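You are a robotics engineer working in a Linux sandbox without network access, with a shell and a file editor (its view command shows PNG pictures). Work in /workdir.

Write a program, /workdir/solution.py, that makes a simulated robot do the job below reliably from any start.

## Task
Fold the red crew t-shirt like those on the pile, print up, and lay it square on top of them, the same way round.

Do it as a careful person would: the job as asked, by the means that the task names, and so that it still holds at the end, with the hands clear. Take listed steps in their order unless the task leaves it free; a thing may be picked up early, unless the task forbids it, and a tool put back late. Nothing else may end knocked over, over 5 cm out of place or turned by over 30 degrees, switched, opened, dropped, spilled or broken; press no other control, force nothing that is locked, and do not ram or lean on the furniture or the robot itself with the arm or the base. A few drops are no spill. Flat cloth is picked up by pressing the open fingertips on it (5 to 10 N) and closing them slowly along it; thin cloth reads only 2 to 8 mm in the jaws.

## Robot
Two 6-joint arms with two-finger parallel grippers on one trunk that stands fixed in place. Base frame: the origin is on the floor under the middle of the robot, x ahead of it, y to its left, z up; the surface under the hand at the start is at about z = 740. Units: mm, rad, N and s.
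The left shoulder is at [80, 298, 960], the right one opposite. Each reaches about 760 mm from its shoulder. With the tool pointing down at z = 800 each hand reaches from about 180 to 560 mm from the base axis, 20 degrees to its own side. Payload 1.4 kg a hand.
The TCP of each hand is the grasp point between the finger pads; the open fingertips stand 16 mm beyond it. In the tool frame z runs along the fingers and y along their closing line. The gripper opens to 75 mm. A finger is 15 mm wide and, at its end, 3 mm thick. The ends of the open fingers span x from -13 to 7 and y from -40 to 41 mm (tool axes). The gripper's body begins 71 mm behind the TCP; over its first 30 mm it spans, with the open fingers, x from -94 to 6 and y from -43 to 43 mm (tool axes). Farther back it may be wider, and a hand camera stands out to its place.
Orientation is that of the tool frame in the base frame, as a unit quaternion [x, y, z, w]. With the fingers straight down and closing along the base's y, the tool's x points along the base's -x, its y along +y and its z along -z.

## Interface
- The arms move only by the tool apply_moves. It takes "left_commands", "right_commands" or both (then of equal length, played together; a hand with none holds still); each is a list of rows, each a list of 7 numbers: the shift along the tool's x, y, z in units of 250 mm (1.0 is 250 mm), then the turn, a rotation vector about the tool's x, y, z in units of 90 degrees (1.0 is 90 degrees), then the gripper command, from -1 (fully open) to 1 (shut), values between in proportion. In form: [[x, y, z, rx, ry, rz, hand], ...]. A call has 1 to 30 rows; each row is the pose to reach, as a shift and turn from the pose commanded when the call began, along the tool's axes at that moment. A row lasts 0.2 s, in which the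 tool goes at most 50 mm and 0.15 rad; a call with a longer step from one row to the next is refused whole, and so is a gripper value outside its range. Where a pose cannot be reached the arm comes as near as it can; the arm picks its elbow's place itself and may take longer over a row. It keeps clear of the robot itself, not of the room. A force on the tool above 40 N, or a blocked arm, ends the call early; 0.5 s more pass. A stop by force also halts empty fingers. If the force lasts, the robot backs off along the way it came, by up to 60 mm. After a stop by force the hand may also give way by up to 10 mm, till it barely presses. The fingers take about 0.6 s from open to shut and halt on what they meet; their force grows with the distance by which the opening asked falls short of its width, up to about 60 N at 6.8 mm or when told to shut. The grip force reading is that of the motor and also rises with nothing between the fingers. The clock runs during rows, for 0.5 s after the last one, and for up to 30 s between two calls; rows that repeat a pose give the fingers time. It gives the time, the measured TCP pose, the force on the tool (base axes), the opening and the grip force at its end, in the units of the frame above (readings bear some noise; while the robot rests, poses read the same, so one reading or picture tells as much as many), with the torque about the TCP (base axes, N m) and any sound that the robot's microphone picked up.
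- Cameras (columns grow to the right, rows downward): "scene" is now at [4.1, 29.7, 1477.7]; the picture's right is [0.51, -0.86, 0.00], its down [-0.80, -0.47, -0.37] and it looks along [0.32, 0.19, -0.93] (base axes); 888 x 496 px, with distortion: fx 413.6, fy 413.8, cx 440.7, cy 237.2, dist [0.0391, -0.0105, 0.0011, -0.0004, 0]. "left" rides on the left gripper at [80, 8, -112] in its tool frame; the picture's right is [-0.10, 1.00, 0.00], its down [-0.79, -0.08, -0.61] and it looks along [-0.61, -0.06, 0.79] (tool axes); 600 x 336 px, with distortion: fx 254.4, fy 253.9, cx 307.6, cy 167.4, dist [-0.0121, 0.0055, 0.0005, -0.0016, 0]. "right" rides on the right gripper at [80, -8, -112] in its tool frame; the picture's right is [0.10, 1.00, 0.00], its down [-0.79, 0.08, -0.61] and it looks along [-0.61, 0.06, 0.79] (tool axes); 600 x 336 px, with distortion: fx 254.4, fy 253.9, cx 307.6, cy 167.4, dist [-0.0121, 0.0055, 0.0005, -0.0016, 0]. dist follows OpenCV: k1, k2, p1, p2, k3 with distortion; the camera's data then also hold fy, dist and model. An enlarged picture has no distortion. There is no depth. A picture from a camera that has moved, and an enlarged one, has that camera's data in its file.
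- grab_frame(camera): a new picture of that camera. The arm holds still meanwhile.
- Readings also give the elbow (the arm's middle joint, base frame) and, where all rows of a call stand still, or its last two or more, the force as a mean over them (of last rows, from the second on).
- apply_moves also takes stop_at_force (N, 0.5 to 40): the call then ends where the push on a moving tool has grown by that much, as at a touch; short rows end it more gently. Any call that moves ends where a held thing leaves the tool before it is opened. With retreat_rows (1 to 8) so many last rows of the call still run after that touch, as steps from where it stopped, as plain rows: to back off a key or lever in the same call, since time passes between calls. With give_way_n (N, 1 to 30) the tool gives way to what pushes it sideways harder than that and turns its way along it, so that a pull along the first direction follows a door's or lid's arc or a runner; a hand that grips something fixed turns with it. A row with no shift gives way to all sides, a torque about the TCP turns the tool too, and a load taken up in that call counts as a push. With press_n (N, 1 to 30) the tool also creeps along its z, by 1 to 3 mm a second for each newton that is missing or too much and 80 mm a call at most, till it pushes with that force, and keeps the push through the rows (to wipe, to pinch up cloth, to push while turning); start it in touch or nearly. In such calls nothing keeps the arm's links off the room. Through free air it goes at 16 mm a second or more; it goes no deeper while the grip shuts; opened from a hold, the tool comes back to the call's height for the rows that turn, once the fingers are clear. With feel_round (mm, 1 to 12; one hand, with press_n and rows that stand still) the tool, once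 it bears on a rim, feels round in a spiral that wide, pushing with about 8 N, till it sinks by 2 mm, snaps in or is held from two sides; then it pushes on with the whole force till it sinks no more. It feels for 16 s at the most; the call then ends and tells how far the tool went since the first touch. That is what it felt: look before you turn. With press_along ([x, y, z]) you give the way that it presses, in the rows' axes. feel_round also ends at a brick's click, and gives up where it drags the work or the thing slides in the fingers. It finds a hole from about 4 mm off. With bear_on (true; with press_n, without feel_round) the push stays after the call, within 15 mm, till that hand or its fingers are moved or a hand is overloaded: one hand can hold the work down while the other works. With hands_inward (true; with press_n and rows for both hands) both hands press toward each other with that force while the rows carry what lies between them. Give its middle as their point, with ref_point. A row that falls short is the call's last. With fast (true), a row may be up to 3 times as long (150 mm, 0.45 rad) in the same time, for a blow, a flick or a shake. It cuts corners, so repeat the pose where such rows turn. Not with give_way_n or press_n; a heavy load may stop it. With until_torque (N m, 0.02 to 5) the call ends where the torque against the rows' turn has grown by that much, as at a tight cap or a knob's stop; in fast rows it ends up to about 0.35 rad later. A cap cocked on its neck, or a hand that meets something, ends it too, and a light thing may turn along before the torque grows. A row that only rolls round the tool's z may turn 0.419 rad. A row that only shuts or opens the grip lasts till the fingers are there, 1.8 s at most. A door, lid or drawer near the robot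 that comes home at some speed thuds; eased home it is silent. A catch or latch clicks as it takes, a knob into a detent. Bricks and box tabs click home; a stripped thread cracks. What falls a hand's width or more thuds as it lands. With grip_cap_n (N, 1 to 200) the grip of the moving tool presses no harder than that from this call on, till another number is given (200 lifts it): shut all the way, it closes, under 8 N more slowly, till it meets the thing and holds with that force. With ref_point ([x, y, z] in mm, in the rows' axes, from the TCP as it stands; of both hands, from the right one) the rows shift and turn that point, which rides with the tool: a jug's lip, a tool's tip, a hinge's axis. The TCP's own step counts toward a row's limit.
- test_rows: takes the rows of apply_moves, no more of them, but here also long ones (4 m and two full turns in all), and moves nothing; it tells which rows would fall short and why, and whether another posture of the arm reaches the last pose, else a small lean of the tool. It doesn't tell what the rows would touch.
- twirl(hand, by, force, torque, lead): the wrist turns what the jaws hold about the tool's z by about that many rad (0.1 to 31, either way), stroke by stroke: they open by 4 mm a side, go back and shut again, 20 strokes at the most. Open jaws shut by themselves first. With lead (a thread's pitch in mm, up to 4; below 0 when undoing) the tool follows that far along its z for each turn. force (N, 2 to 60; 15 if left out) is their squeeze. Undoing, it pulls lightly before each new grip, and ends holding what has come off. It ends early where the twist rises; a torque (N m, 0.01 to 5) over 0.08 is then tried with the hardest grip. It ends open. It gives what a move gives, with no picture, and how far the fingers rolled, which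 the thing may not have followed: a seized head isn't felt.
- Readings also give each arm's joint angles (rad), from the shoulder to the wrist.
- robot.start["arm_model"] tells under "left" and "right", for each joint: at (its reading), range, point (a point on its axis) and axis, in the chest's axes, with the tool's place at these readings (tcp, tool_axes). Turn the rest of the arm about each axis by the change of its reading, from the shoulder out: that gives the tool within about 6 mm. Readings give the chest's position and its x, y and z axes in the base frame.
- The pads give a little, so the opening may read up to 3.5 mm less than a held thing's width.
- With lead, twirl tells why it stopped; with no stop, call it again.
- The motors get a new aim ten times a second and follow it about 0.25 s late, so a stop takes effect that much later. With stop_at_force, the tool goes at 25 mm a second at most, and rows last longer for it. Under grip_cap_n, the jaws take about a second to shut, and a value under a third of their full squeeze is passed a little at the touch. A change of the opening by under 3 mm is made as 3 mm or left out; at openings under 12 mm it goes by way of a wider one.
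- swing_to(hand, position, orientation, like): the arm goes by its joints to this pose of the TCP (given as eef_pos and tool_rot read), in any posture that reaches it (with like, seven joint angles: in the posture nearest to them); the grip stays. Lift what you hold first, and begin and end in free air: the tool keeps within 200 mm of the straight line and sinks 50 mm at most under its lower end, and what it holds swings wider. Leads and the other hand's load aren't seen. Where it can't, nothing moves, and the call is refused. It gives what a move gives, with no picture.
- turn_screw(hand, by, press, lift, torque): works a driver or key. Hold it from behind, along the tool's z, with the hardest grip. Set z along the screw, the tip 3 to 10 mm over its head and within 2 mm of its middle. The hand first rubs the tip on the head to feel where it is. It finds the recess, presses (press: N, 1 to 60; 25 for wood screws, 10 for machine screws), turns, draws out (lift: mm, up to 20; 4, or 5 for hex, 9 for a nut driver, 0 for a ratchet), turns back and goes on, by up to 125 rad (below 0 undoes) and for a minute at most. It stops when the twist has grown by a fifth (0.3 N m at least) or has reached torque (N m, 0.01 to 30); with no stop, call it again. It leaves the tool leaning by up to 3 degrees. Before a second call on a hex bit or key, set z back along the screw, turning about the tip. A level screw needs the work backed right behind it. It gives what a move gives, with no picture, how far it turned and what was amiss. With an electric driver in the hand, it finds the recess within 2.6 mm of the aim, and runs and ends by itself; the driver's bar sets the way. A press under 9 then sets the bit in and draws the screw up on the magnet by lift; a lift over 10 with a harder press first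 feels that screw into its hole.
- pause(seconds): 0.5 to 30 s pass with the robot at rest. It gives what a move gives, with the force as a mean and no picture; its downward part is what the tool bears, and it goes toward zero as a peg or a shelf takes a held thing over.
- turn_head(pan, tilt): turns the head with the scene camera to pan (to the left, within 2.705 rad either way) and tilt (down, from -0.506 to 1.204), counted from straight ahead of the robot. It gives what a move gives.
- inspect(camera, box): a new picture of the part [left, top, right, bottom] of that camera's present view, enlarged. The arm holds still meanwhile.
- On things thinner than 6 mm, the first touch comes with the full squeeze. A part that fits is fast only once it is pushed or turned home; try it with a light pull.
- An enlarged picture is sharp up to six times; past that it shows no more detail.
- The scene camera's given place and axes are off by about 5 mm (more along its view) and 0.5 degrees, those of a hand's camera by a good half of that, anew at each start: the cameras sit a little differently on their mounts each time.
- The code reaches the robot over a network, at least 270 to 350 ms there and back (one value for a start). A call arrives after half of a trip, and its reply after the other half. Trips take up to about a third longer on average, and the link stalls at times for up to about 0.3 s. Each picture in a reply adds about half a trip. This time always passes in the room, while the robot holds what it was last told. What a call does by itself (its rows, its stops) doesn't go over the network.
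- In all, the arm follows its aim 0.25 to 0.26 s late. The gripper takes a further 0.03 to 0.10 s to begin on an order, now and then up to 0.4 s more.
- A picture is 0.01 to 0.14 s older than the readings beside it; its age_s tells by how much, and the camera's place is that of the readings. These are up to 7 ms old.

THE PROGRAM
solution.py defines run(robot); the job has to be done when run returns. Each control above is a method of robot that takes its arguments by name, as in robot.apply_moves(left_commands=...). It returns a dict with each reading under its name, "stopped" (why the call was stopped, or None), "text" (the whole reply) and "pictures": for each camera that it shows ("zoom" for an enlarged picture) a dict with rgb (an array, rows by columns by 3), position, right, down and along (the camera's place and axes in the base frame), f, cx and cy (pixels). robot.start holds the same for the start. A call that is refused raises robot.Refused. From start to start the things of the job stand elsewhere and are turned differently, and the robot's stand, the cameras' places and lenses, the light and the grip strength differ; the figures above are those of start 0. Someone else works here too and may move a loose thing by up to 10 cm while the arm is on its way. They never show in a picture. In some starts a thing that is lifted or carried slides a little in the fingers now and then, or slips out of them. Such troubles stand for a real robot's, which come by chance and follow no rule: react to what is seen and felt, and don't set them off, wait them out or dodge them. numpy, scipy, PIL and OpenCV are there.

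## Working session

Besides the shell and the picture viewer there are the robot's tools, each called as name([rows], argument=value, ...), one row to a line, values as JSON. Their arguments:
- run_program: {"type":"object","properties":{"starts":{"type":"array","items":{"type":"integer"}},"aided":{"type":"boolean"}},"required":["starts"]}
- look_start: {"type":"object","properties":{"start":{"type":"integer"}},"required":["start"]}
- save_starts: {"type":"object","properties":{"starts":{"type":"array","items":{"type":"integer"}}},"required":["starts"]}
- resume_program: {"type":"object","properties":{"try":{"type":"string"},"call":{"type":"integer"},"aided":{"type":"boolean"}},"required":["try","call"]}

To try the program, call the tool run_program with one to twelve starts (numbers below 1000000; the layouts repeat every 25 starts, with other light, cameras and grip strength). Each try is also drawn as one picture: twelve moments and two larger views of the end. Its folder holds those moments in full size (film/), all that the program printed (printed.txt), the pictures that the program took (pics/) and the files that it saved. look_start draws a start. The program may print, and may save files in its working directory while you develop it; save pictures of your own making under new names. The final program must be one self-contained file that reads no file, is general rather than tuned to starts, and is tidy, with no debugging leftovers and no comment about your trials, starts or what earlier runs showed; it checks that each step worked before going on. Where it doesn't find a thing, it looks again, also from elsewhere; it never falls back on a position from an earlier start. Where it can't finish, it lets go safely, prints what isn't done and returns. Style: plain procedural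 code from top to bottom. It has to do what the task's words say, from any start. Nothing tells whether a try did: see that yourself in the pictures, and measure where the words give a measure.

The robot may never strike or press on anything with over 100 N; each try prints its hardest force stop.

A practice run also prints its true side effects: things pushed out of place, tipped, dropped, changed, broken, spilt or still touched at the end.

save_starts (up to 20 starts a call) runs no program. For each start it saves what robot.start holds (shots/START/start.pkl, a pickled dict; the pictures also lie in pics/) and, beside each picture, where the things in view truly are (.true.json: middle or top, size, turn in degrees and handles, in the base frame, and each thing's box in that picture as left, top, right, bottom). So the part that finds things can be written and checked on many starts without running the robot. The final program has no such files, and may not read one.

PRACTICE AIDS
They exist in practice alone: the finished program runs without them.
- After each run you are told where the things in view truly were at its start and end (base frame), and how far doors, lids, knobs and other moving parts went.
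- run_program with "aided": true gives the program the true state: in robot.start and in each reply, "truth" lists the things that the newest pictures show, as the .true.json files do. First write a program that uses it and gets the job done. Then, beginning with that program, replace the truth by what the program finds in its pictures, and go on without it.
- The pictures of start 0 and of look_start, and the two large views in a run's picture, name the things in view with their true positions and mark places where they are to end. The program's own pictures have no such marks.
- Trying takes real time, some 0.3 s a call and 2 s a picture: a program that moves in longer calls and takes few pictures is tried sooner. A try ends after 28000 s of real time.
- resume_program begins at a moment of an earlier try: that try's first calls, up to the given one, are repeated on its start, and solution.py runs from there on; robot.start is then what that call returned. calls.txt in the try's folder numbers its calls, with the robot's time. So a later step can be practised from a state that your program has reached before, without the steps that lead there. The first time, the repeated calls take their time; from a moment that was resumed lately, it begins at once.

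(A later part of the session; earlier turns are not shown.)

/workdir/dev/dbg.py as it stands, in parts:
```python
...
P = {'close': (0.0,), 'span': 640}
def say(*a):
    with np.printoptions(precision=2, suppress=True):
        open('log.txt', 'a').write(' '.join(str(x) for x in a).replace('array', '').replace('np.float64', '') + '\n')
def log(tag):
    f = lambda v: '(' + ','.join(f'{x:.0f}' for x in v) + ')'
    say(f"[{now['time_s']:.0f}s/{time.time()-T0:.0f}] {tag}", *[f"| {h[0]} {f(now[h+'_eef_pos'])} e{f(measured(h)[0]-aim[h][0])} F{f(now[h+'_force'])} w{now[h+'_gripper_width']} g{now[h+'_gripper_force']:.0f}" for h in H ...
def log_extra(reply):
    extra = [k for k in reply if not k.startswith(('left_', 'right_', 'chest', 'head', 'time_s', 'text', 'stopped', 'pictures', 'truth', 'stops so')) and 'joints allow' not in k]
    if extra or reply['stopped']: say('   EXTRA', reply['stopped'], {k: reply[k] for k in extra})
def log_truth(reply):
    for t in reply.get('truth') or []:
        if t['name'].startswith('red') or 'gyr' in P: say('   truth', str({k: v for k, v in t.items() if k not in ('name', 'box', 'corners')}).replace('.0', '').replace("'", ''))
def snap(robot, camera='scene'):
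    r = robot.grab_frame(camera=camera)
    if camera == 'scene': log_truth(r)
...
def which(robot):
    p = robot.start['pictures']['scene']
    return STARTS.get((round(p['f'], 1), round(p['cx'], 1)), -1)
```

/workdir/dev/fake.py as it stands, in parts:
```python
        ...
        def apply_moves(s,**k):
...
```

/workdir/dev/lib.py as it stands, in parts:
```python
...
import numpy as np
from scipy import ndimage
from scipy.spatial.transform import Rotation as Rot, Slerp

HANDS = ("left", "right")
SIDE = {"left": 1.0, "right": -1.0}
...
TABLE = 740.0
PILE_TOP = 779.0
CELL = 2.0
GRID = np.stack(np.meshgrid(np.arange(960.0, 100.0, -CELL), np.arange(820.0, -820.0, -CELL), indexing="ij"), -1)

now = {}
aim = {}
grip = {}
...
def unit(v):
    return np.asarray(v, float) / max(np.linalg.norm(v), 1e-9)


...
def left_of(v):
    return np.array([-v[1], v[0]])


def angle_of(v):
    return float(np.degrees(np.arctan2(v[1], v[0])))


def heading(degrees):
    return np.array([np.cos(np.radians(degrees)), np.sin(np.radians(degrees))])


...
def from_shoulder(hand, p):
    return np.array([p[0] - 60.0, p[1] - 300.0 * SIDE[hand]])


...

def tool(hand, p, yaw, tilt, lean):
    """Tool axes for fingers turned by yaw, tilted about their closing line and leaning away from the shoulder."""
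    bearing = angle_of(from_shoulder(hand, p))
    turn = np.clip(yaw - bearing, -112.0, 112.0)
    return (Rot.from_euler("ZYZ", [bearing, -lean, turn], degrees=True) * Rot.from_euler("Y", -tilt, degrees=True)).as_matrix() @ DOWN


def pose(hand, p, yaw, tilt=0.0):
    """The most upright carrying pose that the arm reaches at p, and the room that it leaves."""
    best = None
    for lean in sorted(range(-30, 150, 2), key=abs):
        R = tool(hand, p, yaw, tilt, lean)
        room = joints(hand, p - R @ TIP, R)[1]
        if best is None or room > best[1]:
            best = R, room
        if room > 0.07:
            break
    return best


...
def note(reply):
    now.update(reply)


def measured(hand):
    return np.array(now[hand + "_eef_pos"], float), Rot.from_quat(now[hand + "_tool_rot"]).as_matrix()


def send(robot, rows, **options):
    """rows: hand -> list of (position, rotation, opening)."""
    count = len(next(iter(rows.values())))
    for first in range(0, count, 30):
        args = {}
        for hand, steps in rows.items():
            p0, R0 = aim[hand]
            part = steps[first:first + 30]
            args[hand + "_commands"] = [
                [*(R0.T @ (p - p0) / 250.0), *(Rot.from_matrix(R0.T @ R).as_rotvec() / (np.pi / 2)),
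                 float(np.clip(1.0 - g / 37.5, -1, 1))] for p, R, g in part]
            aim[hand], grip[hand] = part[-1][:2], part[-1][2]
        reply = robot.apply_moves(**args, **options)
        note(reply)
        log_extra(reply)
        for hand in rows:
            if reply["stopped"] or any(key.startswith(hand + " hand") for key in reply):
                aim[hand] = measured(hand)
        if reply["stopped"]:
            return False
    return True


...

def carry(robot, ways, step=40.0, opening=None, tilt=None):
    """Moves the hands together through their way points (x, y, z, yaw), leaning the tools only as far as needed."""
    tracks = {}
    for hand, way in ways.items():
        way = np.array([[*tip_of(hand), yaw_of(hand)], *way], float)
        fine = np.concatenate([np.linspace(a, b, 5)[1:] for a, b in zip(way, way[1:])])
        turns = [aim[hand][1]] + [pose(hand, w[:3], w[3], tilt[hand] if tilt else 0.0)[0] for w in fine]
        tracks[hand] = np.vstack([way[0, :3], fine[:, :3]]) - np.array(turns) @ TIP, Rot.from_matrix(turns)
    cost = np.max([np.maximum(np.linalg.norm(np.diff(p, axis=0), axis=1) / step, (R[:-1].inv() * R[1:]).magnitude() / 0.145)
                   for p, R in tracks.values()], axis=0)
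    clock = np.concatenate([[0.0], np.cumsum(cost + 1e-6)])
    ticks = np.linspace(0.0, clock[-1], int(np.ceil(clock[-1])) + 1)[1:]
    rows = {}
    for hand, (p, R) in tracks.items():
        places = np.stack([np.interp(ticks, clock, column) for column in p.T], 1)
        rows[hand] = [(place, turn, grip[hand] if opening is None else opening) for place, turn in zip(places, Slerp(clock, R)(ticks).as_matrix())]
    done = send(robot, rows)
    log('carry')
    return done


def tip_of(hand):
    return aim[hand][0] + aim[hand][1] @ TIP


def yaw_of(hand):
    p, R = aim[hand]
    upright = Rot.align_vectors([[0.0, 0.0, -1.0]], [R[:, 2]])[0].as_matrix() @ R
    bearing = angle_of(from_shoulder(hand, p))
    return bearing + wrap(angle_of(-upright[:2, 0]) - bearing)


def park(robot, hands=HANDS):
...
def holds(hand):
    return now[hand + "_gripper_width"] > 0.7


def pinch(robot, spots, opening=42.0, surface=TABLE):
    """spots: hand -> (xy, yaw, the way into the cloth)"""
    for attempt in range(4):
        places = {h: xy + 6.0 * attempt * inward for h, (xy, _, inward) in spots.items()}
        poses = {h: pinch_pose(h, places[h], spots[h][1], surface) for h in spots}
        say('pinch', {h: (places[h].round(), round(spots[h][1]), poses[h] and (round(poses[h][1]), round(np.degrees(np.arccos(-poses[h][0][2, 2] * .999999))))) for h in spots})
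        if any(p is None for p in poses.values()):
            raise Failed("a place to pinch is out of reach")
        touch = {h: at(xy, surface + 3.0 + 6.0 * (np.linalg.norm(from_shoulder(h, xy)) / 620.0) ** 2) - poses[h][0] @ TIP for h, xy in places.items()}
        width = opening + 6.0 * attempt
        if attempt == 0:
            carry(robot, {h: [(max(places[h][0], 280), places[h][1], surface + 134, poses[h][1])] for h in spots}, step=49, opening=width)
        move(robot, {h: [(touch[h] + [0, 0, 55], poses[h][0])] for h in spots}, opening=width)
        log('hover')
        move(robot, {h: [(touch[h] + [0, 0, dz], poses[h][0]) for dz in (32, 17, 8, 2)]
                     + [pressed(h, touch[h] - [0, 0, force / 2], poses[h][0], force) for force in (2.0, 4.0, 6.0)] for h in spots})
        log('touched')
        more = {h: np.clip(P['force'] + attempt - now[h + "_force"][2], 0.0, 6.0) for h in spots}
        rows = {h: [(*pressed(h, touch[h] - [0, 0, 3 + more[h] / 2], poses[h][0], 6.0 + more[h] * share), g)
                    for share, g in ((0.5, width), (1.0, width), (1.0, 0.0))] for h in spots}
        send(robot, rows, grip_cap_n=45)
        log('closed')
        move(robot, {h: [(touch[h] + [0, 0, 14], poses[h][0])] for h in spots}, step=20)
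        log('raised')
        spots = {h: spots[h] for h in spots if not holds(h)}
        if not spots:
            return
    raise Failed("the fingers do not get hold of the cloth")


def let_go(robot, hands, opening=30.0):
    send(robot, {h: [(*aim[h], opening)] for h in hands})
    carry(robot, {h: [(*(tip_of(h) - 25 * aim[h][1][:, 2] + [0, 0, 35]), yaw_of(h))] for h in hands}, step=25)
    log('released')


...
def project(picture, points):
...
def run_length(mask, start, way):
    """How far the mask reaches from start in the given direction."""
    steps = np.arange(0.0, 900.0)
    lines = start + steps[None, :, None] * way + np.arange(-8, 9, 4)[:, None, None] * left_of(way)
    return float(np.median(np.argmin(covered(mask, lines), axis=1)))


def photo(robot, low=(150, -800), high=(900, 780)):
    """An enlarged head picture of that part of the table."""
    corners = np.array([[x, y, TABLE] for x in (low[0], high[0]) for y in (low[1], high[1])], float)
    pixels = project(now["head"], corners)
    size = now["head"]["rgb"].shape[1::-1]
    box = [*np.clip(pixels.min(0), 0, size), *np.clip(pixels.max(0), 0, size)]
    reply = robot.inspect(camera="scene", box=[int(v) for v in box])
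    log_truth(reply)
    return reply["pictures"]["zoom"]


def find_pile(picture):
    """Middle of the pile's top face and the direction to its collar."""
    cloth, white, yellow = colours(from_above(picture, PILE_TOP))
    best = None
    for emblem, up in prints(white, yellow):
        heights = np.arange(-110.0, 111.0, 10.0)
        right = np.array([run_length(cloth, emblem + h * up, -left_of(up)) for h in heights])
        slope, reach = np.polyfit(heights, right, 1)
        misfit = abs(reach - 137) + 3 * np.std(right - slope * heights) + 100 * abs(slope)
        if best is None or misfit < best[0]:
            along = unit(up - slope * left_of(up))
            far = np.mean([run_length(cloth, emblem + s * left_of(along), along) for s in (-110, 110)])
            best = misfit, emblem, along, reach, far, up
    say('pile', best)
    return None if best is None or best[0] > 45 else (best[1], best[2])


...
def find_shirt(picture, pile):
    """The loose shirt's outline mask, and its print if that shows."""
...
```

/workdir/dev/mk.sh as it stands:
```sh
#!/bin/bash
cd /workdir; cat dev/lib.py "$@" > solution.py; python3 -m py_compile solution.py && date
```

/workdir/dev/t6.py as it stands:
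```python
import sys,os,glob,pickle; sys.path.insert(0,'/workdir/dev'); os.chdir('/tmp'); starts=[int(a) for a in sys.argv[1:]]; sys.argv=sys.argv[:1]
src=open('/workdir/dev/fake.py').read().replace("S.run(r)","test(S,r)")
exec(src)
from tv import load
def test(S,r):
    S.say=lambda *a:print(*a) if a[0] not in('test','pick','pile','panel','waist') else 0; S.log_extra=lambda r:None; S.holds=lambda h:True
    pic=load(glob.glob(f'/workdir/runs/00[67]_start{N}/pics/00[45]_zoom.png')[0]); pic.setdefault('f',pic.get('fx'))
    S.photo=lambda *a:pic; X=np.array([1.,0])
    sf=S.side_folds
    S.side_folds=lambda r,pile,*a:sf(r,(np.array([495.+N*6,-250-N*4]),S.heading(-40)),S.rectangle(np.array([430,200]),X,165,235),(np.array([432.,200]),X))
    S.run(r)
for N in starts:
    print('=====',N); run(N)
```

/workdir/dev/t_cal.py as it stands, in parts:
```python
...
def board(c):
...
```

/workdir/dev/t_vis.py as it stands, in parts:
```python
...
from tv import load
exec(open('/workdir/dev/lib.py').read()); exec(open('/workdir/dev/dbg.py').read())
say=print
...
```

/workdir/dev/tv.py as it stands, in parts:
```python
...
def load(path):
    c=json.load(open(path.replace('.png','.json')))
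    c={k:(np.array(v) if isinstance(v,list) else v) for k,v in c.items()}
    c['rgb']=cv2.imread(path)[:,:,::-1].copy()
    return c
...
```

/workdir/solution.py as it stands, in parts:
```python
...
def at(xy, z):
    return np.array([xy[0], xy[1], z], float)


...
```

```bash
cd /workdir; cp dev/lib.py dev/lib6.py; python3 - <<'E'
s=open('dev/lib.py').read()
def rep(a,b):
    global s
    assert s.count(a)==1,(s.count(a),a)
    s=s.replace(a,b)
rep("from scipy import ndimage\n","from scipy import ndimage, optimize, stats\n")
rep("CELL = 2.0\n","BOARD = np.array([[160.0, 411.5, 890.0], [160.0, -411.5, 890.0]])\nCELL = 2.0\n")
rep('''def tool(hand, p, yaw, tilt, lean):''','''def tool(hand, p, yaw, tilt, lean, sway=0.0):''')
rep('''Rot.from_euler("Y", -tilt, degrees=True))''','''Rot.from_euler("YX", [-tilt, sway], degrees=True))''')
rep("def pose(hand, p, yaw, tilt=0.0):","def pose(hand, p, yaw, tilt=0.0, sway=0.0):")
rep("R = tool(hand, p, yaw, tilt, lean)\n","R = tool(hand, p, yaw, tilt, lean, sway)\n")
rep("pose(hand, w[:3], w[3], tilt[hand] if tilt else 0.0)[0]","pose(hand, w[:3], w[3], *(slant or {}).get(hand, ()))[0]")
rep("opening=None, tilt=None):","opening=None, slant=None):")
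old=s[s.index("def send("):s.index("def carry(")]
new='''def send(robot, rows, step=49.5, **options):
    """Plays rows of (position, rotation, opening) for each hand, splitting steps that are too long. False if stopped."""
    rows = {hand: list(steps) for hand, steps in rows.items()}
    while any(rows.values()):
        start = dict(aim)
        commands = {hand + "_commands": [] for hand in rows}
        for _ in range(30):
            shifts = {h: rows[h][0][0] - aim[h][0] for h in rows}
            turns = {h: Rot.from_matrix(aim[h][1].T @ rows[h][0][1]).as_rotvec() for h in rows}
            parts = np.ceil(max(max(np.linalg.norm(shifts[h]) / step, np.linalg.norm(turns[h]) / 0.148, 1.0) for h in rows))
            for h in rows:
                aim[h] = aim[h][0] + shifts[h] / parts, aim[h][1] @ Rot.from_rotvec(turns[h] / parts).as_matrix()
                grip[h] = rows[h][0][2]
                (p0, R0), (p, R) = start[h], aim[h]
                commands[h + "_commands"].append([*(R0.T @ (p - p0) / 250.0), *(Rot.from_matrix(R0.T @ R).as_rotvec() / (np.pi / 2)),
                                                  float(np.clip(1.0 - grip[h] / 37.5, -1, 1))])
                if parts == 1:
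                    rows[h].pop(0)
            if not any(rows.values()):
                break
        reply = robot.apply_moves(**commands, **options)
        note(reply)
        log_extra(reply)
        for hand in rows:
            if reply["stopped"] or any(key.startswith(hand + " hand") for key in reply):
                aim[hand] = measured(hand)
        if reply["stopped"]:
            return False
    return True


def move(robot, goals, step=45.0, opening=None, **options):
    """goals: hand -> list of (position, rotation); the same count for both hands."""
    return send(robot, {h: [(p, R, grip[h] if opening is None else opening) for p, R in goals[h]] for h in goals}, step, **options)


'''
s=s.replace(old,new)
rep("width = opening + 6.0 * attempt","width = min(opening + 6.0 * attempt, 75.0)")
rep("send(robot, rows, grip_cap_n=45)\n        log('closed')\n","""send(robot, rows, grip_cap_n=P['cap'])
        log('closed')
        if any(holds(h) and now[h + "_gripper_force"] < 30 for h in spots):
            send(robot, {h: [(*aim[h], 0.0)] for h in spots}, grip_cap_n=200)
            log('squeezed')
""")
rep('''    return reply["pictures"]["zoom"]
''','''    return corrected(reply["pictures"]["zoom"], now["camera error"])
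''')
rep('''def photo(robot''','''def corrected(picture, error):
    turn = Rot.from_rotvec(error[3:])
    return dict(picture, position=picture["position"] + error[:3], **{axis: turn.apply(picture[axis]) for axis in ("right", "down", "along")})


def camera_error(picture):
    """Shift and turn that set the head camera right, from where it sees the front corners of the robot's own dark board."""
    def brightening(xs, ys, axis):
        pixels = project(picture, np.dstack([*np.meshgrid(xs, ys, indexing="ij"), np.full((len(xs), len(ys)), BOARD[0, 2])])).astype(np.float32)
        grey = np.log(cv2.remap(picture["rgb"].mean(2).astype(np.float32), pixels[..., 0], pixels[..., 1], cv2.INTER_LINEAR) + 8.0)
        return ndimage.gaussian_filter1d(ndimage.uniform_filter1d(grey, 3, axis=1 - axis), 2, axis=axis, order=1)

    near, ys = np.arange(-28.0, 28.0, 0.5), np.arange(-380.0, 381.0, 10.0)
    rise = brightening(BOARD[0, 0] + near, ys, 0)
    edge = BOARD[0, 0] + near[np.argmax((rise > 0.4 * rise.max(0)) & (rise >= ndimage.maximum_filter1d(rise, 9, axis=0)), axis=0)]
    slope = stats.theilslopes(edge, ys)[0]
    corners = BOARD.copy()
    for corner in corners:
        corner[0] = np.median(edge - slope * ys) + slope * corner[1]
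        outwards = corner[1] + np.sign(corner[1]) * near
        corner[1] = outwards[np.argmax(brightening(corner[0] - np.arange(4.0, 20.0, 2.0), outwards, 1).mean(0))]
    seen = project(picture, corners)
    usual = np.array([4.0, 4.0, 6.0, 0.007, 0.007, 0.007])
    fit = optimize.least_squares(lambda v: [*(project(corrected(picture, v * usual), BOARD) - seen).ravel() / 0.4, *v], np.zeros(6))
    say('camera', corners, fit.x, fit.cost)
    return fit.x * usual if fit.cost < 12 else np.zeros(6)


def photo(robot''')
rep("else (best[1], best[2])","else (best[1], best[5])")
open('dev/lib.py','w').write(s)
s=open('dev/dbg.py').read()
rep("('name', 'box', 'corners')","('name', 'box', 'size', 'tilt', 'foot_top_z', 'lies_open')")
open('dev/dbg.py','w').write(s)
E
cat > dev/e7.py <<'E'

HALF = 138.0

def turned(v, degrees):
    return heading(degrees)[0] * v + heading(degrees)[1] * left_of(v)

def pile_edge(pile):
    return max((pile[0] + a * 190 * pile[1] + 150 * left_of(pile[1]))[1] for a in (-1, 1))

def hang_and_lay(robot, end, turn, span, drop, yaw, path):
    ways = {}
    for h in HANDS:
        p, last = tip_of(h), end + SIDE[h] * span / 2 * heading(turn + 90)
        ways[h] = [(max(p[0] + 20, 290), p[1], TABLE + 90, yaw_of(h))]
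        ways[h] += [(*(last + ahead * heading(turn)), TABLE + z, yaw + turn) for ahead, z in [(290, drop - 60), (370, drop + 60), *path]]
    carry(robot, {h: w[:4] for h, w in ways.items()})
    snap(robot)
    carry(robot, {h: w[4:] for h, w in ways.items()}, step=32)
    let_go(robot, HANDS)
    park(robot)

def shake_top(robot, pile, shirt, mark, depth, opening):
    emblem, up = mark
    spots = {}
    for h in HANDS:
        out = SIDE[h] * left_of(up)
        inner = emblem - depth[h == 'right'] * up
        while True:
            spot = inner + (run_length(shirt, inner, out) - 14) * out
            if spot[0] > 235:
                break
            inner = inner + 5 * up
        spots[h] = spot, angle_of(up), -out
    pinch(robot, spots, opening=opening)
    d = np.mean(depth) - 240
    hang_and_lay(robot, np.array([235 - d, max(pile_edge(pile) + 290, 60)]), 0, 430, 440 + d, 0, [(465 + d, 480 + d), (445 + d, 430 + d), (245 + d, 275 + d), (35, 110), (0, 14)])

def half_fold(robot, pile, shirt, mark):
    emblem, up = mark
    spots = {}
    for h in HANDS:
        out = SIDE[h] * left_of(up)
        inner = emblem - P['st'] * up
        reach = run_length(shirt, inner, out)
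        say('waist', h, reach, run_length(shirt, emblem + 78 * out, up))
        spots[h] = inner + (reach - 20) * out, angle_of(up) + 90, -out
    pinch(robot, spots, opening=36)
    hang_and_lay(robot, np.array([268.0, 195.0]), -5, 450, 345, 90, [(465, 390), (470, 372), (450, 345), (255, 282), (20, 45), (0, 14)])

def side_folds(robot, pile, shirt, mark):
    emblem, up = mark
    right = -left_of(up)
    chest = emblem + HALF * right
    say('panel', mark, 'waist', [run_length(shirt, emblem + s * right, -up) for s in (-138, 0, 138)], 'top', [run_length(shirt, emblem + s * right, up) for s in (-215, -138, -78, 0, 78, 138, 215)],
        'sides', [(run_length(shirt, emblem + s * up, -right), run_length(shirt, emblem + s * up, right)) for s in (-140, -50, 50)])
    low = run_length(shirt, chest, -up)
    high = min(run_length(shirt, chest, up), 167)
    a, b = -(low - 20), high - P['inset']
    pinch(robot, {'left': (chest + a * up, -20, up), 'right': (chest + b * up, angle_of(up) + 20, -up)}, opening=P['open'])
    along = pile[1]
    middle = pile[0] - 3 * along - 3 * left_of(along)
    slant = {'right': (25,)}
    path = [[(-40, 520), (-30, 490), (170, 290), (170, 235)],
            [(-120, 510), (-70, 385), (185, 315), (185, 235)],
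            [(-120, 510), (-70, 385), (215, 290), (190, 235)]][P['style']]
    path += [(-85, 60), (-143, 20)]
    ways = {}
    for h, s in (('left', a - 5), ('right', b + 5)):
        ways[h] = [(*(chest + s * up - 50 * right + [20, 0]), TABLE + 110, yaw_of(h)), (*(emblem + s * heading(-20) + [20, -20]), TABLE + 330, -20 - 20 * SIDE[h]),
                   (*(emblem + s * heading(-30) + [20, -120]), PILE_TOP + 520, -30 - 20 * SIDE[h])]
        ways[h] += [(*(middle + s * along + lateral * left_of(along)), PILE_TOP + z, angle_of(along) - 20 * SIDE[h]) for lateral, z in path]
    carry(robot, {h: w[:4] for h, w in ways.items()}, step=32, slant=slant)
    snap(robot)
    carry(robot, {h: w[4:7] for h, w in ways.items()}, step=25, slant=slant)
    snap(robot)
    carry(robot, {h: w[7:] for h, w in ways.items()}, step=22, slant=slant)
    snap(robot)
    let_go(robot, HANDS)
    park(robot)

def arc(middle, up, goal, turn):
    """Where and which way one fingertip has to push the pile so that it slides to the goal and turns by so many degrees."""
    push = turned(unit(goal - middle), -turn / 2)
    length = np.linalg.norm(goal - middle) / np.sinc(turn / 360)
    normal, depth, half = max(((up, 186, 143), (-up, 186, 143), (left_of(up), 143, 186), (-left_of(up), 143, 186)), key=lambda side: side[0] @ push)
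    offset = -(120.0 ** 2 * np.radians(turn) / length + depth * (left_of(normal) @ push)) / (normal @ push)
    arm = np.clip(offset, 35 - half, half - 35) * left_of(normal) - (depth + 6) * normal
    track = [middle + length * s * np.sinc(s * turn / 360) * turned(push, s * turn / 2) + turned(arm + 12 * push * (s > 0), s * turn) for s in np.linspace(0, 1, 6)]
    strain = max(abs(offset) / (half - 35), np.degrees(np.arccos(min(normal @ push, 1.0))) / 25)
    return [track[0] - 26 * normal, *track, track[-1] - 40 * turned(normal, turn)], strain

def slide(robot, track, yaws, slant):
    way = [(*xy, TABLE + 4, yaw) for xy, yaw in zip(track, np.linspace(*yaws, len(track)))]
    slant = {'right': slant}
    carry(robot, {'right': [(330, -480, 990, -20), (*way[0][:2], TABLE + 190, yaws[0])]}, step=49, opening=0, slant=slant)
    carry(robot, {'right': way[:-1]}, step=18, slant=slant)
    carry(robot, {'right': [way[-1], (*way[-1][:2], TABLE + 170, yaws[1])]}, slant=slant)
    park(robot, ['right'])

def centre_of(pile):
    return pile[0] + 13.5 * pile[1]

def bring_near(robot, pile):
    options = []
    for x in range(460, 591, 10):
        for y in range(-360, -239, 10):
            for phi in range(-50, -21, 4):
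                goal, turn = np.array([x, y], float), phi - angle_of(pile[1])
                corner = goal - 165 * heading(phi) - 143 * heading(phi + 90)
                reach = np.linalg.norm(from_shoulder('left', corner))
                intrusion = (goal - 186 * heading(phi) + 143 * heading(phi + 90))[1] + 70
                if corner[0] < 265 or reach > 690:
                    continue
                track, strain = arc(centre_of(pile), pile[1], goal, turn)
                strain = max(strain, arc(goal, heading(phi), centre_of(pile), -turn)[1])
                options.append((200 * max(strain, 0.8) + 600 * max(strain, 1) + 0.2 * abs(x - 505) + max(reach, 640) + max(intrusion, 0) + 0.5 * abs(phi + 38), x, y, phi, strain, reach, intrusion, track))
    best = min(options, key=lambda option: option[0])
    say('bring', centre_of(pile), round(angle_of(pile[1])), np.array(best[1:7]))
    slide(robot, best[-1], (0, 0), (0, 14))

VARIANTS = {
    0: dict(style=0, open=75, inset=30, st=165, depth=(235, 205), o1=60, cap=45),
    1: dict(style=1, open=75, inset=30, st=165, depth=(250, 212), o1=60, cap=200),
    2: dict(style=2, open=75, inset=30, st=165, depth=(205, 160), o1=46, cap=100),
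    3: dict(style=0, open=60, inset=30, st=165, depth=(250, 205), o1=75, cap=45),
    4: dict(style=1, open=60, inset=30, st=165, depth=(235, 205), o1=60, cap=200),
    5: dict(style=2, open=60, inset=30, st=165, depth=(250, 212), o1=60, cap=100),
    6: dict(style=0, open=75, inset=36, st=165, depth=(205, 160), o1=46, cap=45),
    7: dict(style=1, open=75, inset=36, st=165, depth=(250, 205), o1=75, cap=45),
    8: dict(style=2, open=75, inset=36, st=165, depth=(235, 205), o1=60, cap=45),
    9: dict(style=0, open=60, inset=36, st=165, depth=(250, 212), o1=60, cap=45),
    10: dict(style=1, open=60, inset=36, st=165, depth=(205, 160), o1=46, cap=45),
    11: dict(style=2, open=60, inset=36, st=165, depth=(250, 205), o1=75, cap=45),
}

def run(robot):
    note(robot.start)
    for h in HANDS:
        aim[h], grip[h] = measured(h), 75.0
    P.clear()
    P.update(VARIANTS[which(robot)], force=8.0)
    say(P)
    park(robot)
    robot.turn_head(pan=0.0, tilt=1.0)
    now['head'] = robot.grab_frame(camera='scene')['pictures']['scene']
    try:
        now['camera error'] = camera_error(now['head'])
        P['gyr'] = 1
        picture = photo(robot)
        del P['gyr']
        home = pile = find_pile(picture)
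        shake_top(robot, pile, *find_shirt(picture, pile), P['depth'], P['o1'])
        shirt, mark = find_shirt(photo(robot), pile)
        if abs(angle_of(mark[1])) > 9:
            say('AGAIN')
            shake_top(robot, pile, shirt, mark, (225, 225), 46)
        half_fold(robot, pile, *find_shirt(photo(robot), pile))
        home = pile = find_pile(photo(robot))
        bring_near(robot, pile)
        P['gyr'] = 1
        picture = photo(robot)
        pile = find_pile(picture)
        P['force'] = 9.0
        side_folds(robot, pile, *find_shirt(picture, pile))
        photo(robot, pile[0] - 290, pile[0] + 330)
        slide(robot, arc(centre_of(pile), pile[1], centre_of(home), angle_of(home[1]) - angle_of(pile[1]))[0], (angle_of(pile[1]) + 90, angle_of(home[1]) + 80), (-15, 0))
        photo(robot, home[0] - 290, home[0] + 300)
    except Exception as e:
        import traceback; say(traceback.format_exc()); print(repr(e))
E
dev/mk.sh dev/dbg.py dev/e7.py; sed -i 's#runs/00\[67\]_start{N}/pics/00\[45\]_zoom#runs/00[6789]_start{N}/pics/00[45]_zoom#; s/S.rectangle(np.array(\[430,200\]),X,165,235),(np.array(\[432.,200\]),X)/S.rectangle(np.array([432,181]),S.heading(-5),165,235),(np.array([432.,181]),S.heading(-5))/' dev/t6.py; python3 dev/t6.py 0 1 2 3 6 8 10 11 2>&1 | grep -E "=====|!! reach|bring|Error|time" | uniq | cut -c1-150 | head -70; python3 - <<'E'
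import sys,glob,json,numpy as np
sys.path.insert(0,'/workdir/dev')
from tv import load
import lib as S
S.say=lambda *a:a[0]=='camera' and print(np.round(a[2],1),round(a[3],1),end=' ')
for d in sorted(glob.glob('/workdir/runs/009_start*')):
    n=int(d.split('start')[1]); c=load(sorted(glob.glob(d+'/pics/*_scene.png'))[1]); z=load(sorted(glob.glob(d+'/pics/*_zoom.png'))[0])
    T=json.load(open(glob.glob(f'/workdir/shots/{n}/pics/*scene.true.json')[0]))['things']; t=[k for k in T[1:] if k['centre'][2]>760][0]
    p=S.find_pile(S.corrected(z,S.camera_error(c))); print(n,(p[0]+13.5*p[1]-t['centre'][:2]).round(1),round(S.angle_of(p[1])-90-t['yaw'],1))
E
```

```text
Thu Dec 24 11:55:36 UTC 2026
/workdir/solution.py:523: RuntimeWarning: invalid value encountered in scalar divide
===== 0
bring [ 542.55018734 -341.7191383 ] 10 [ 560.         -250.          -34.            0.78272024  642.13107191
ValueError: Found zero norm quaternions in `quat`.
ValueError('Found zero norm quaternions in `quat`.')
start 0 time 139.2
===== 1
bring [ 519.21729145 -485.98291731] 1 [ 530.         -310.          -46.            0.78244527  642.35957865
ValueError: Found zero norm quaternions in `quat`.
ValueError('Found zero norm quaternions in `quat`.')
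start 1 time 115.09999999999998
===== 2
bring [ 433.15949779 -342.24015192] 15 [ 480.         -240.          -22.            0.93298865  646.99919112
ValueError: Found zero norm quaternions in `quat`.
ValueError('Found zero norm quaternions in `quat`.')
start 2 time 113.49999999999999
===== 3
bring [ 387.90310696 -481.64353811] 19 [ 490.         -300.          -42.            0.78597638  632.351057
ValueError: Found zero norm quaternions in `quat`.
/workdir/solution.py:523: RuntimeWarning: invalid value encountered in scalar divide
ValueError('Found zero norm quaternions in `quat`.')
start 3 time 115.39999999999999
===== 6
bring [ 344.40416819 -440.42134662] -3 [ 490.         -300.          -50.            0.77216536  604.79735999
ValueError: Found zero norm quaternions in `quat`.
ValueError('Found zero norm quaternions in `quat`.')
start 6 time 112.49999999999997
===== 8
bring [ 484.35347306 -517.97149153] -5 [ 500.         -300.          -42.            0.7773663   635.76864332
ValueError: Found zero norm quaternions in `quat`.
ValueError('Found zero norm quaternions in `quat`.')
start 8 time 115.09999999999998
===== 10
bring [ 439.04727664 -317.42562272] 8 [ 480.         -240.          -22.            0.97360706  646.99919112
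ValueError: Found zero norm quaternions in `quat`.
ValueError('Found zero norm quaternions in `quat`.')
start 10 time 112.69999999999999
===== 11
bring [ 479.05954727 -353.75098038] -5 [ 500.         -280.          -38.            0.79981882  631.39339239
ValueError: Found zero norm quaternions in `quat`.
ValueError('Found zero norm quaternions in `quat`.')
start 11 time 113.89999999999999
[-0.5 -0.1 -0.7 -0.2  0.6 -0. ] 0.6 0 [-1.6 -0.2] -0.3
[ 0.7  0.7 -0.3  1.  -0.7  0.2] 1.3 1 [-2.8 -0.9] -0.3
[ 0.5 -0.1  0.5 -0.2 -0.6 -0. ] 0.4 10 [-0.2  0.2] 0.0
[-0.2  0.1 -0.1  0.1  0.2  0. ] 0.1 13 [-0.5  0.6] -0.8
[ 0.3  0.1 -0.9  0.1 -0.1  0.4] 0.6 2 [ 0.5 -0.2] -0.3
[ 0.2  0.1  0.6  0.1 -0.3  0. ] 0.3 3 [-1.1  0.3] 0.2
[ 0.1  0.3  0.2  0.2 -0.2  1.3] 0.9 4 [-0.9 -0.1] -0.4
[ 0.1  0.4 -0.1  0.8 -0.1 -0.7] 0.7 5 [ 0.7 -0.1] -0.7
[ 1.1  0.3  0.5  0.4 -1.2  0.6] 1.7 6 [-1.8  1.4] -0.3
[ 1.3  0.5  0.1  1.  -1.4 -0.7] 2.7 7 [-1.5 -0.2] -0.1
[-0.2  0.6 -0.7  1.1  0.3 -0.7] 1.3 8 [-2.5  2.9] -0.5
[-0.3  0.5  0.1  0.6  0.3  1.1] 1.1 9 [-1.5 -0.5] -0.4
```

```bash
cd /workdir; python3 - <<'E'
import solution as S,numpy as np
for home,hp,goal,gp in [((542,-341),10,(560,-250),-34),((519,-486),1,(530,-310),-46),((388,-482),19,(490,-300),-42),((359,-440),-3,(490,-300),-50),((439,-317),8,(480,-240),-22)]:
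    home,goal=np.array(home,float),np.array(goal,float)
    for tr,yaws,sl in ((S.arc(home,S.heading(hp),goal,gp-hp)[0],(0,0),(0,14)),(S.arc(goal,S.heading(gp),home,hp-gp)[0],(gp+90,hp+80),(-15,0))):
        out=[]
        for xy,yaw in zip(tr,np.linspace(*yaws,len(tr))):
            R,room=S.pose('right',S.at(xy,744),yaw,*sl); out.append(f"({xy[0]:.0f},{xy[1]:.0f}) {np.degrees(np.arccos(-R[2,2])):.0f}d r{room:.2f}")
        print(*out[::2],out[-1])
E
```

```text
(460,-533) 13d r0.10 (428,-461) 14d r0.55 (396,-384) 14d r0.78 (388,-300) 14d r0.86 (366,-333) 14d r0.86
(560,-39) 20d r0.12 (502,-92) 10d r0.09 (442,-152) 15d r0.46 (402,-227) 15d r0.79 (395,-187) 15d r0.77
(502,-661) 22d r0.15 (466,-584) 12d r0.11 (424,-490) 14d r0.50 (415,-389) 14d r0.73 (386,-416) 14d r0.75
(574,-104) 17d r0.14 (507,-165) 10d r0.11 (439,-249) 15d r0.58 (403,-350) 15d r0.84 (402,-310) 15d r0.87
(332,-686) 10d r0.11 (293,-589) 14d r0.55 (274,-455) 14d r0.40 (312,-325) 14d r0.43 (285,-355) 14d r0.16
(586,-151) 17d r0.14 (496,-191) 14d r0.15 (386,-257) 15d r0.82 (314,-362) 15d r0.56 (300,-324) 15d r0.60
(245,-609) 14d r0.57 (246,-517) 14d r0.73 (266,-407) 18d r0.09 (319,-310) 14d r0.50 (289,-336) 14d r0.20
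(611,-172) 20d r0.09 (527,-199) 9d r0.09 (426,-235) 15d r0.57 (343,-301) 15d r0.94 (345,-262) 15d r0.91
(318,-511) 14d r0.70 (307,-443) 14d r0.38 (295,-379) 14d r0.26 (297,-314) 14d r0.28 (282,-352) 14d r0.13
(512,-64) 12d r0.14 (467,-110) 14d r0.15 (419,-143) 15d r0.54 (379,-186) 15d r0.77 (374,-147) 15d r0.71
```

run_program(starts=[0,1,2,3,4,5,6,7,8,9,10,11], aided=true)

```text
start 0: the program ran to its end; ended at 143 s after 54 calls; force stops 0; side effects: none; picture: runs/010_start0/film.png
truly, at the start (base frame, mm): red crew t-shirt middle [478.0, 155.0, 757.0], its own corners (two of the hem, then the upper outer ends) [[236.0, 265.0, 742.0], [375.0, -86.0, 742.0], [610.0, -15.0, 766.0], [487.0, 338.0, 753.0]], the middle of its top edge [653.0, 185.0, 742.0], 45% lying open; folded crew t-shirt middle [536.0, -340.0, 769.0], turned -80.0 degrees; folded crew t-shirt middle [538.0, -327.0, 749.0], turned -83.0 degrees
truly, at the end (base frame, mm): red crew t-shirt middle [519.0, -362.0, 790.0], its own corners (two of the hem, then the upper outer ends) [[641.0, -265.0, 781.0], [668.0, -430.0, 789.0], [559.0, -341.0, 782.0], [553.0, -324.0, 780.0]], the middle of its top edge [707.0, -361.0, 784.0], 32% lying open

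start 1: the program ran to its end; ended at 167 s after 67 calls; force stops 0; side effects: none; picture: runs/010_start1/film.png
truly, at the start (base frame, mm): red crew t-shirt middle [481.0, 16.0, 757.0], its own corners (two of the hem, then the upper outer ends) [[251.0, 149.0, 742.0], [354.0, -213.0, 742.0], [595.0, -166.0, 766.0], [508.0, 197.0, 753.0]], the middle of its top edge [658.0, 28.0, 742.0], 45% lying open; folded crew t-shirt middle [527.0, -475.0, 769.0], turned -89.0 degrees; folded crew t-shirt middle [532.0, -471.0, 749.0], turned -92.0 degrees
truly, at the end (base frame, mm): red crew t-shirt middle [520.0, -484.0, 789.0], its own corners (two of the hem, then the upper outer ends) [[699.0, -414.0, 782.0], [626.0, -626.0, 780.0], [591.0, -481.0, 780.0], [551.0, -495.0, 780.0]], the middle of its top edge [688.0, -497.0, 787.0], 30% lying open

start 2: the program ran to its end; ended at 146 s after 58 calls; force stops 0; side effects: none; picture: runs/010_start2/film.png
truly, at the start (base frame, mm): red crew t-shirt middle [415.0, 130.0, 757.0], its own corners (two of the hem, then the upper outer ends) [[194.0, 278.0, 742.0], [274.0, -91.0, 742.0], [517.0, -59.0, 766.0], [453.0, 309.0, 753.0]], the middle of its top edge [592.0, 131.0, 742.0], 45% lying open; folded crew t-shirt middle [433.0, -337.0, 769.0], turned -75.0 degrees; folded crew t-shirt middle [433.0, -330.0, 749.0], turned -78.0 degrees
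truly, at the end (base frame, mm): red crew t-shirt middle [402.0, -372.0, 783.0], its own corners (two of the hem, then the upper outer ends) [[540.0, -295.0, 781.0], [543.0, -441.0, 781.0], [464.0, -351.0, 787.0], [436.0, -381.0, 783.0]], the middle of its top edge [579.0, -343.0, 781.0], 30% lying open; folded crew t-shirt middle [440.0, -330.0, 769.0], turned -86.0 degrees; folded crew t-shirt middle [440.0, -328.0, 749.0], turned -86.0 degrees
truly, parts that move: top steel drawer unit drawer slides from 0 (shut) to 445 (open) mm: 0 at the start, 0 to 0 on the way, 0 at the end; second steel drawer unit drawer slides from 0 (shut) to 445 (open) mm: 0 at the start, 0 to 0 on the way, 0 at the end

start 3: the program ran to its end; ended at 149 s after 58 calls; force stops 0; side effects: none; picture: runs/010_start3/film.png
truly, at the start (base frame, mm): red crew t-shirt middle [444.0, 7.0, 757.0], its own corners (two of the hem, then the upper outer ends) [[208.0, 130.0, 742.0], [327.0, -228.0, 742.0], [566.0, -170.0, 766.0], [463.0, 189.0, 753.0]], the middle of its top edge [620.0, 27.0, 742.0], 45% lying open; folded crew t-shirt middle [393.0, -484.0, 769.0], turned -72.0 degrees; folded crew t-shirt middle [393.0, -482.0, 749.0], turned -74.0 degrees
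truly, at the end (base frame, mm): red crew t-shirt middle [402.0, -498.0, 789.0], its own corners (two of the hem, then the upper outer ends) [[520.0, -351.0, 781.0], [574.0, -514.0, 781.0], [406.0, -459.0, 785.0], [453.0, -474.0, 780.0]], the middle of its top edge [577.0, -456.0, 784.0], 31% lying open; folded crew t-shirt middle [423.0, -475.0, 769.0], turned -71.0 degrees; folded crew t-shirt middle [419.0, -483.0, 749.0], turned -72.0 degrees

start 4: the program ran to its end; ended at 180 s after 69 calls; force stops 0; side effects: none; picture: runs/010_start4/film.png
truly, at the start (base frame, mm): red crew t-shirt middle [418.0, 141.0, 757.0], its own corners (two of the hem, then the upper outer ends) [[192.0, 282.0, 742.0], [284.0, -84.0, 742.0], [526.0, -45.0, 766.0], [450.0, 321.0, 753.0]], the middle of its top edge [595.0, 148.0, 742.0], 45% lying open; folded crew t-shirt middle [452.0, -348.0, 769.0], turned -88.0 degrees; folded crew t-shirt middle [458.0, -343.0, 749.0], turned -91.0 degrees
truly, at the end (base frame, mm): red crew t-shirt middle [446.0, -366.0, 787.0], its own corners (two of the hem, then the upper outer ends) [[635.0, -254.0, 781.0], [561.0, -406.0, 781.0], [454.0, -340.0, 792.0], [513.0, -382.0, 780.0]], the middle of its top edge [621.0, -385.0, 782.0], 30% lying open

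start 5: the program ran to its end; ended at 182 s after 68 calls; force stops 0; side effects: none; picture: runs/010_start5/film.png
truly, at the start (base frame, mm): red crew t-shirt middle [476.0, 36.0, 757.0], its own corners (two of the hem, then the upper outer ends) [[243.0, 166.0, 742.0], [352.0, -195.0, 742.0], [592.0, -145.0, 766.0], [499.0, 217.0, 753.0]], the middle of its top edge [652.0, 51.0, 742.0], 46% lying open; folded crew t-shirt middle [424.0, -433.0, 769.0], turned -77.0 degrees; folded crew t-shirt middle [425.0, -424.0, 749.0], turned -80.0 degrees
truly, at the end (base frame, mm): red crew t-shirt middle [397.0, -454.0, 789.0], its own corners (two of the hem, then the upper outer ends) [[542.0, -392.0, 781.0], [567.0, -499.0, 781.0], [451.0, -406.0, 786.0], [427.0, -491.0, 780.0]], the middle of its top edge [570.0, -436.0, 786.0], 29% lying open; folded crew t-shirt middle [437.0, -441.0, 769.0], turned -87.0 degrees; folded crew t-shirt middle [437.0, -431.0, 749.0], turned -90.0 degrees

start 6: the program ran to its end; ended at 143 s after 57 calls; force stops 0; side effects: none; picture: runs/010_start6/film.png
truly, at the start (base frame, mm): red crew t-shirt middle [414.0, 64.0, 757.0], its own corners (two of the hem, then the upper outer ends) [[189.0, 206.0, 742.0], [278.0, -161.0, 742.0], [521.0, -123.0, 766.0], [447.0, 244.0, 753.0]], the middle of its top edge [591.0, 70.0, 742.0], 46% lying open; folded crew t-shirt middle [359.0, -440.0, 769.0], turned -93.0 degrees; folded crew t-shirt middle [364.0, -440.0, 749.0], turned -95.0 degrees
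truly, at the end (base frame, mm): red crew t-shirt middle [347.0, -437.0, 789.0], its own corners (two of the hem, then the upper outer ends) [[487.0, -361.0, 781.0], [487.0, -533.0, 781.0], [421.0, -422.0, 780.0], [383.0, -417.0, 780.0]], the middle of its top edge [522.0, -450.0, 782.0], 31% lying open; folded crew t-shirt middle [388.0, -435.0, 769.0], turned -93.0 degrees; folded crew t-shirt middle [388.0, -440.0, 749.0], turned -95.0 degrees

start 7: the program ran to its end; ended at 142 s after 55 calls; force stops 0; side effects: none; picture: runs/010_start7/film.png
truly, at the start (base frame, mm): red crew t-shirt middle [470.0, -24.0, 757.0], its own corners (two of the hem, then the upper outer ends) [[243.0, 115.0, 742.0], [337.0, -250.0, 742.0], [579.0, -209.0, 766.0], [501.0, 156.0, 753.0]], the middle of its top edge [647.0, -16.0, 742.0], 45% lying open; folded crew t-shirt middle [470.0, -487.0, 769.0], turned -96.0 degrees; folded crew t-shirt middle [475.0, -489.0, 749.0], turned -98.0 degrees
truly, at the end (base frame, mm): red crew t-shirt middle [348.0, -448.0, 788.0], its own corners (two of the hem, then the upper outer ends) [[296.0, -358.0, 742.0], [373.0, -397.0, 792.0], [438.0, -460.0, 791.0], [403.0, -481.0, 786.0]], the middle of its top edge [545.0, -557.0, 781.0], 33% lying open; folded crew t-shirt middle [449.0, -488.0, 769.0], turned -112.0 degrees; folded crew t-shirt middle [455.0, -464.0, 749.0], turned -113.0 degrees

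start 8: the program ran to its end; ended at 140 s after 55 calls; force stops 0; side effects: none; picture: runs/010_start8/film.png
truly, at the start (base frame, mm): red crew t-shirt middle [414.0, -40.0, 757.0], its own corners (two of the hem, then the upper outer ends) [[180.0, 86.0, 742.0], [294.0, -273.0, 742.0], [534.0, -219.0, 766.0], [434.0, 142.0, 753.0]], the middle of its top edge [590.0, -22.0, 742.0], 45% lying open; folded crew t-shirt middle [478.0, -509.0, 769.0], turned -95.0 degrees; folded crew t-shirt middle [483.0, -512.0, 749.0], turned -98.0 degrees
truly, at the end (base frame, mm): red crew t-shirt middle [431.0, -515.0, 790.0], its own corners (two of the hem, then the upper outer ends) [[602.0, -435.0, 781.0], [576.0, -605.0, 781.0], [464.0, -493.0, 791.0], [473.0, -521.0, 780.0]], the middle of its top edge [602.0, -528.0, 787.0], 30% lying open; folded crew t-shirt middle [457.0, -503.0, 769.0], turned -91.0 degrees; folded crew t-shirt middle [464.0, -511.0, 749.0], turned -93.0 degrees

start 9: the program ran to its end; ended at 112 s after 45 calls; force stops 0; side effects: crew pile was pushed out of place; picture: runs/010_start9/film.png
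truly, at the start (base frame, mm): red crew t-shirt middle [513.0, 157.0, 757.0], its own corners (two of the hem, then the upper outer ends) [[292.0, 305.0, 742.0], [372.0, -64.0, 742.0], [615.0, -32.0, 766.0], [551.0, 336.0, 753.0]], the middle of its top edge [690.0, 158.0, 742.0], 45% lying open; folded crew t-shirt middle [513.0, -342.0, 769.0], turned -91.0 degrees; folded crew t-shirt middle [519.0, -341.0, 749.0], turned -94.0 degrees
truly, at the end (base frame, mm): red crew t-shirt middle [425.0, 195.0, 749.0], its own corners (two of the hem, then the upper outer ends) [[580.0, 295.0, 742.0], [318.0, -77.0, 742.0], [569.0, -32.0, 742.0], [443.0, 424.0, 741.0]], the middle of its top edge [644.0, 261.0, 742.0], 53% lying open
Failed('a place to pinch is out of reach')

start 10: the program ran to its end; ended at 131 s after 57 calls; force stops 0; side effects: crew pile was pushed out of place; picture: runs/010_start10/film.png
truly, at the start (base frame, mm): red crew t-shirt middle [478.0, 133.0, 757.0], its own corners (two of the hem, then the upper outer ends) [[259.0, 284.0, 742.0], [334.0, -86.0, 742.0], [578.0, -58.0, 766.0], [518.0, 312.0, 753.0]], the middle of its top edge [655.0, 132.0, 742.0], 45% lying open; folded crew t-shirt middle [446.0, -322.0, 769.0], turned -82.0 degrees; folded crew t-shirt middle [448.0, -310.0, 749.0], turned -85.0 degrees
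truly, at the end (base frame, mm): red crew t-shirt middle [447.0, 154.0, 749.0], its own corners (two of the hem, then the upper outer ends) [[395.0, 489.0, 742.0], [543.0, 27.0, 742.0], [463.0, -56.0, 741.0], [659.0, 386.0, 750.0]], the middle of its top edge [653.0, 25.0, 742.0], 53% lying open; folded crew t-shirt middle [475.0, -228.0, 749.0], turned -110.0 degrees; folded crew t-shirt middle [482.0, -246.0, 769.0], turned -106.0 degrees

start 11: the program ran to its end; ended at 135 s after 55 calls; force stops 0; side effects: none; picture: runs/010_start11/film.png
truly, at the start (base frame, mm): red crew t-shirt middle [473.0, 103.0, 757.0], its own corners (two of the hem, then the upper outer ends) [[241.0, 234.0, 742.0], [348.0, -128.0, 742.0], [589.0, -78.0, 766.0], [497.0, 284.0, 753.0]], the middle of its top edge [649.0, 117.0, 742.0], 45% lying open; folded crew t-shirt middle [478.0, -356.0, 769.0], turned -95.0 degrees; folded crew t-shirt middle [482.0, -359.0, 749.0], turned -97.0 degrees
truly, at the end (base frame, mm): red crew t-shirt middle [452.0, -357.0, 789.0], its own corners (two of the hem, then the upper outer ends) [[611.0, -319.0, 780.0], [580.0, -444.0, 781.0], [509.0, -322.0, 786.0], [489.0, -387.0, 780.0]], the middle of its top edge [626.0, -382.0, 783.0], 30% lying open
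```

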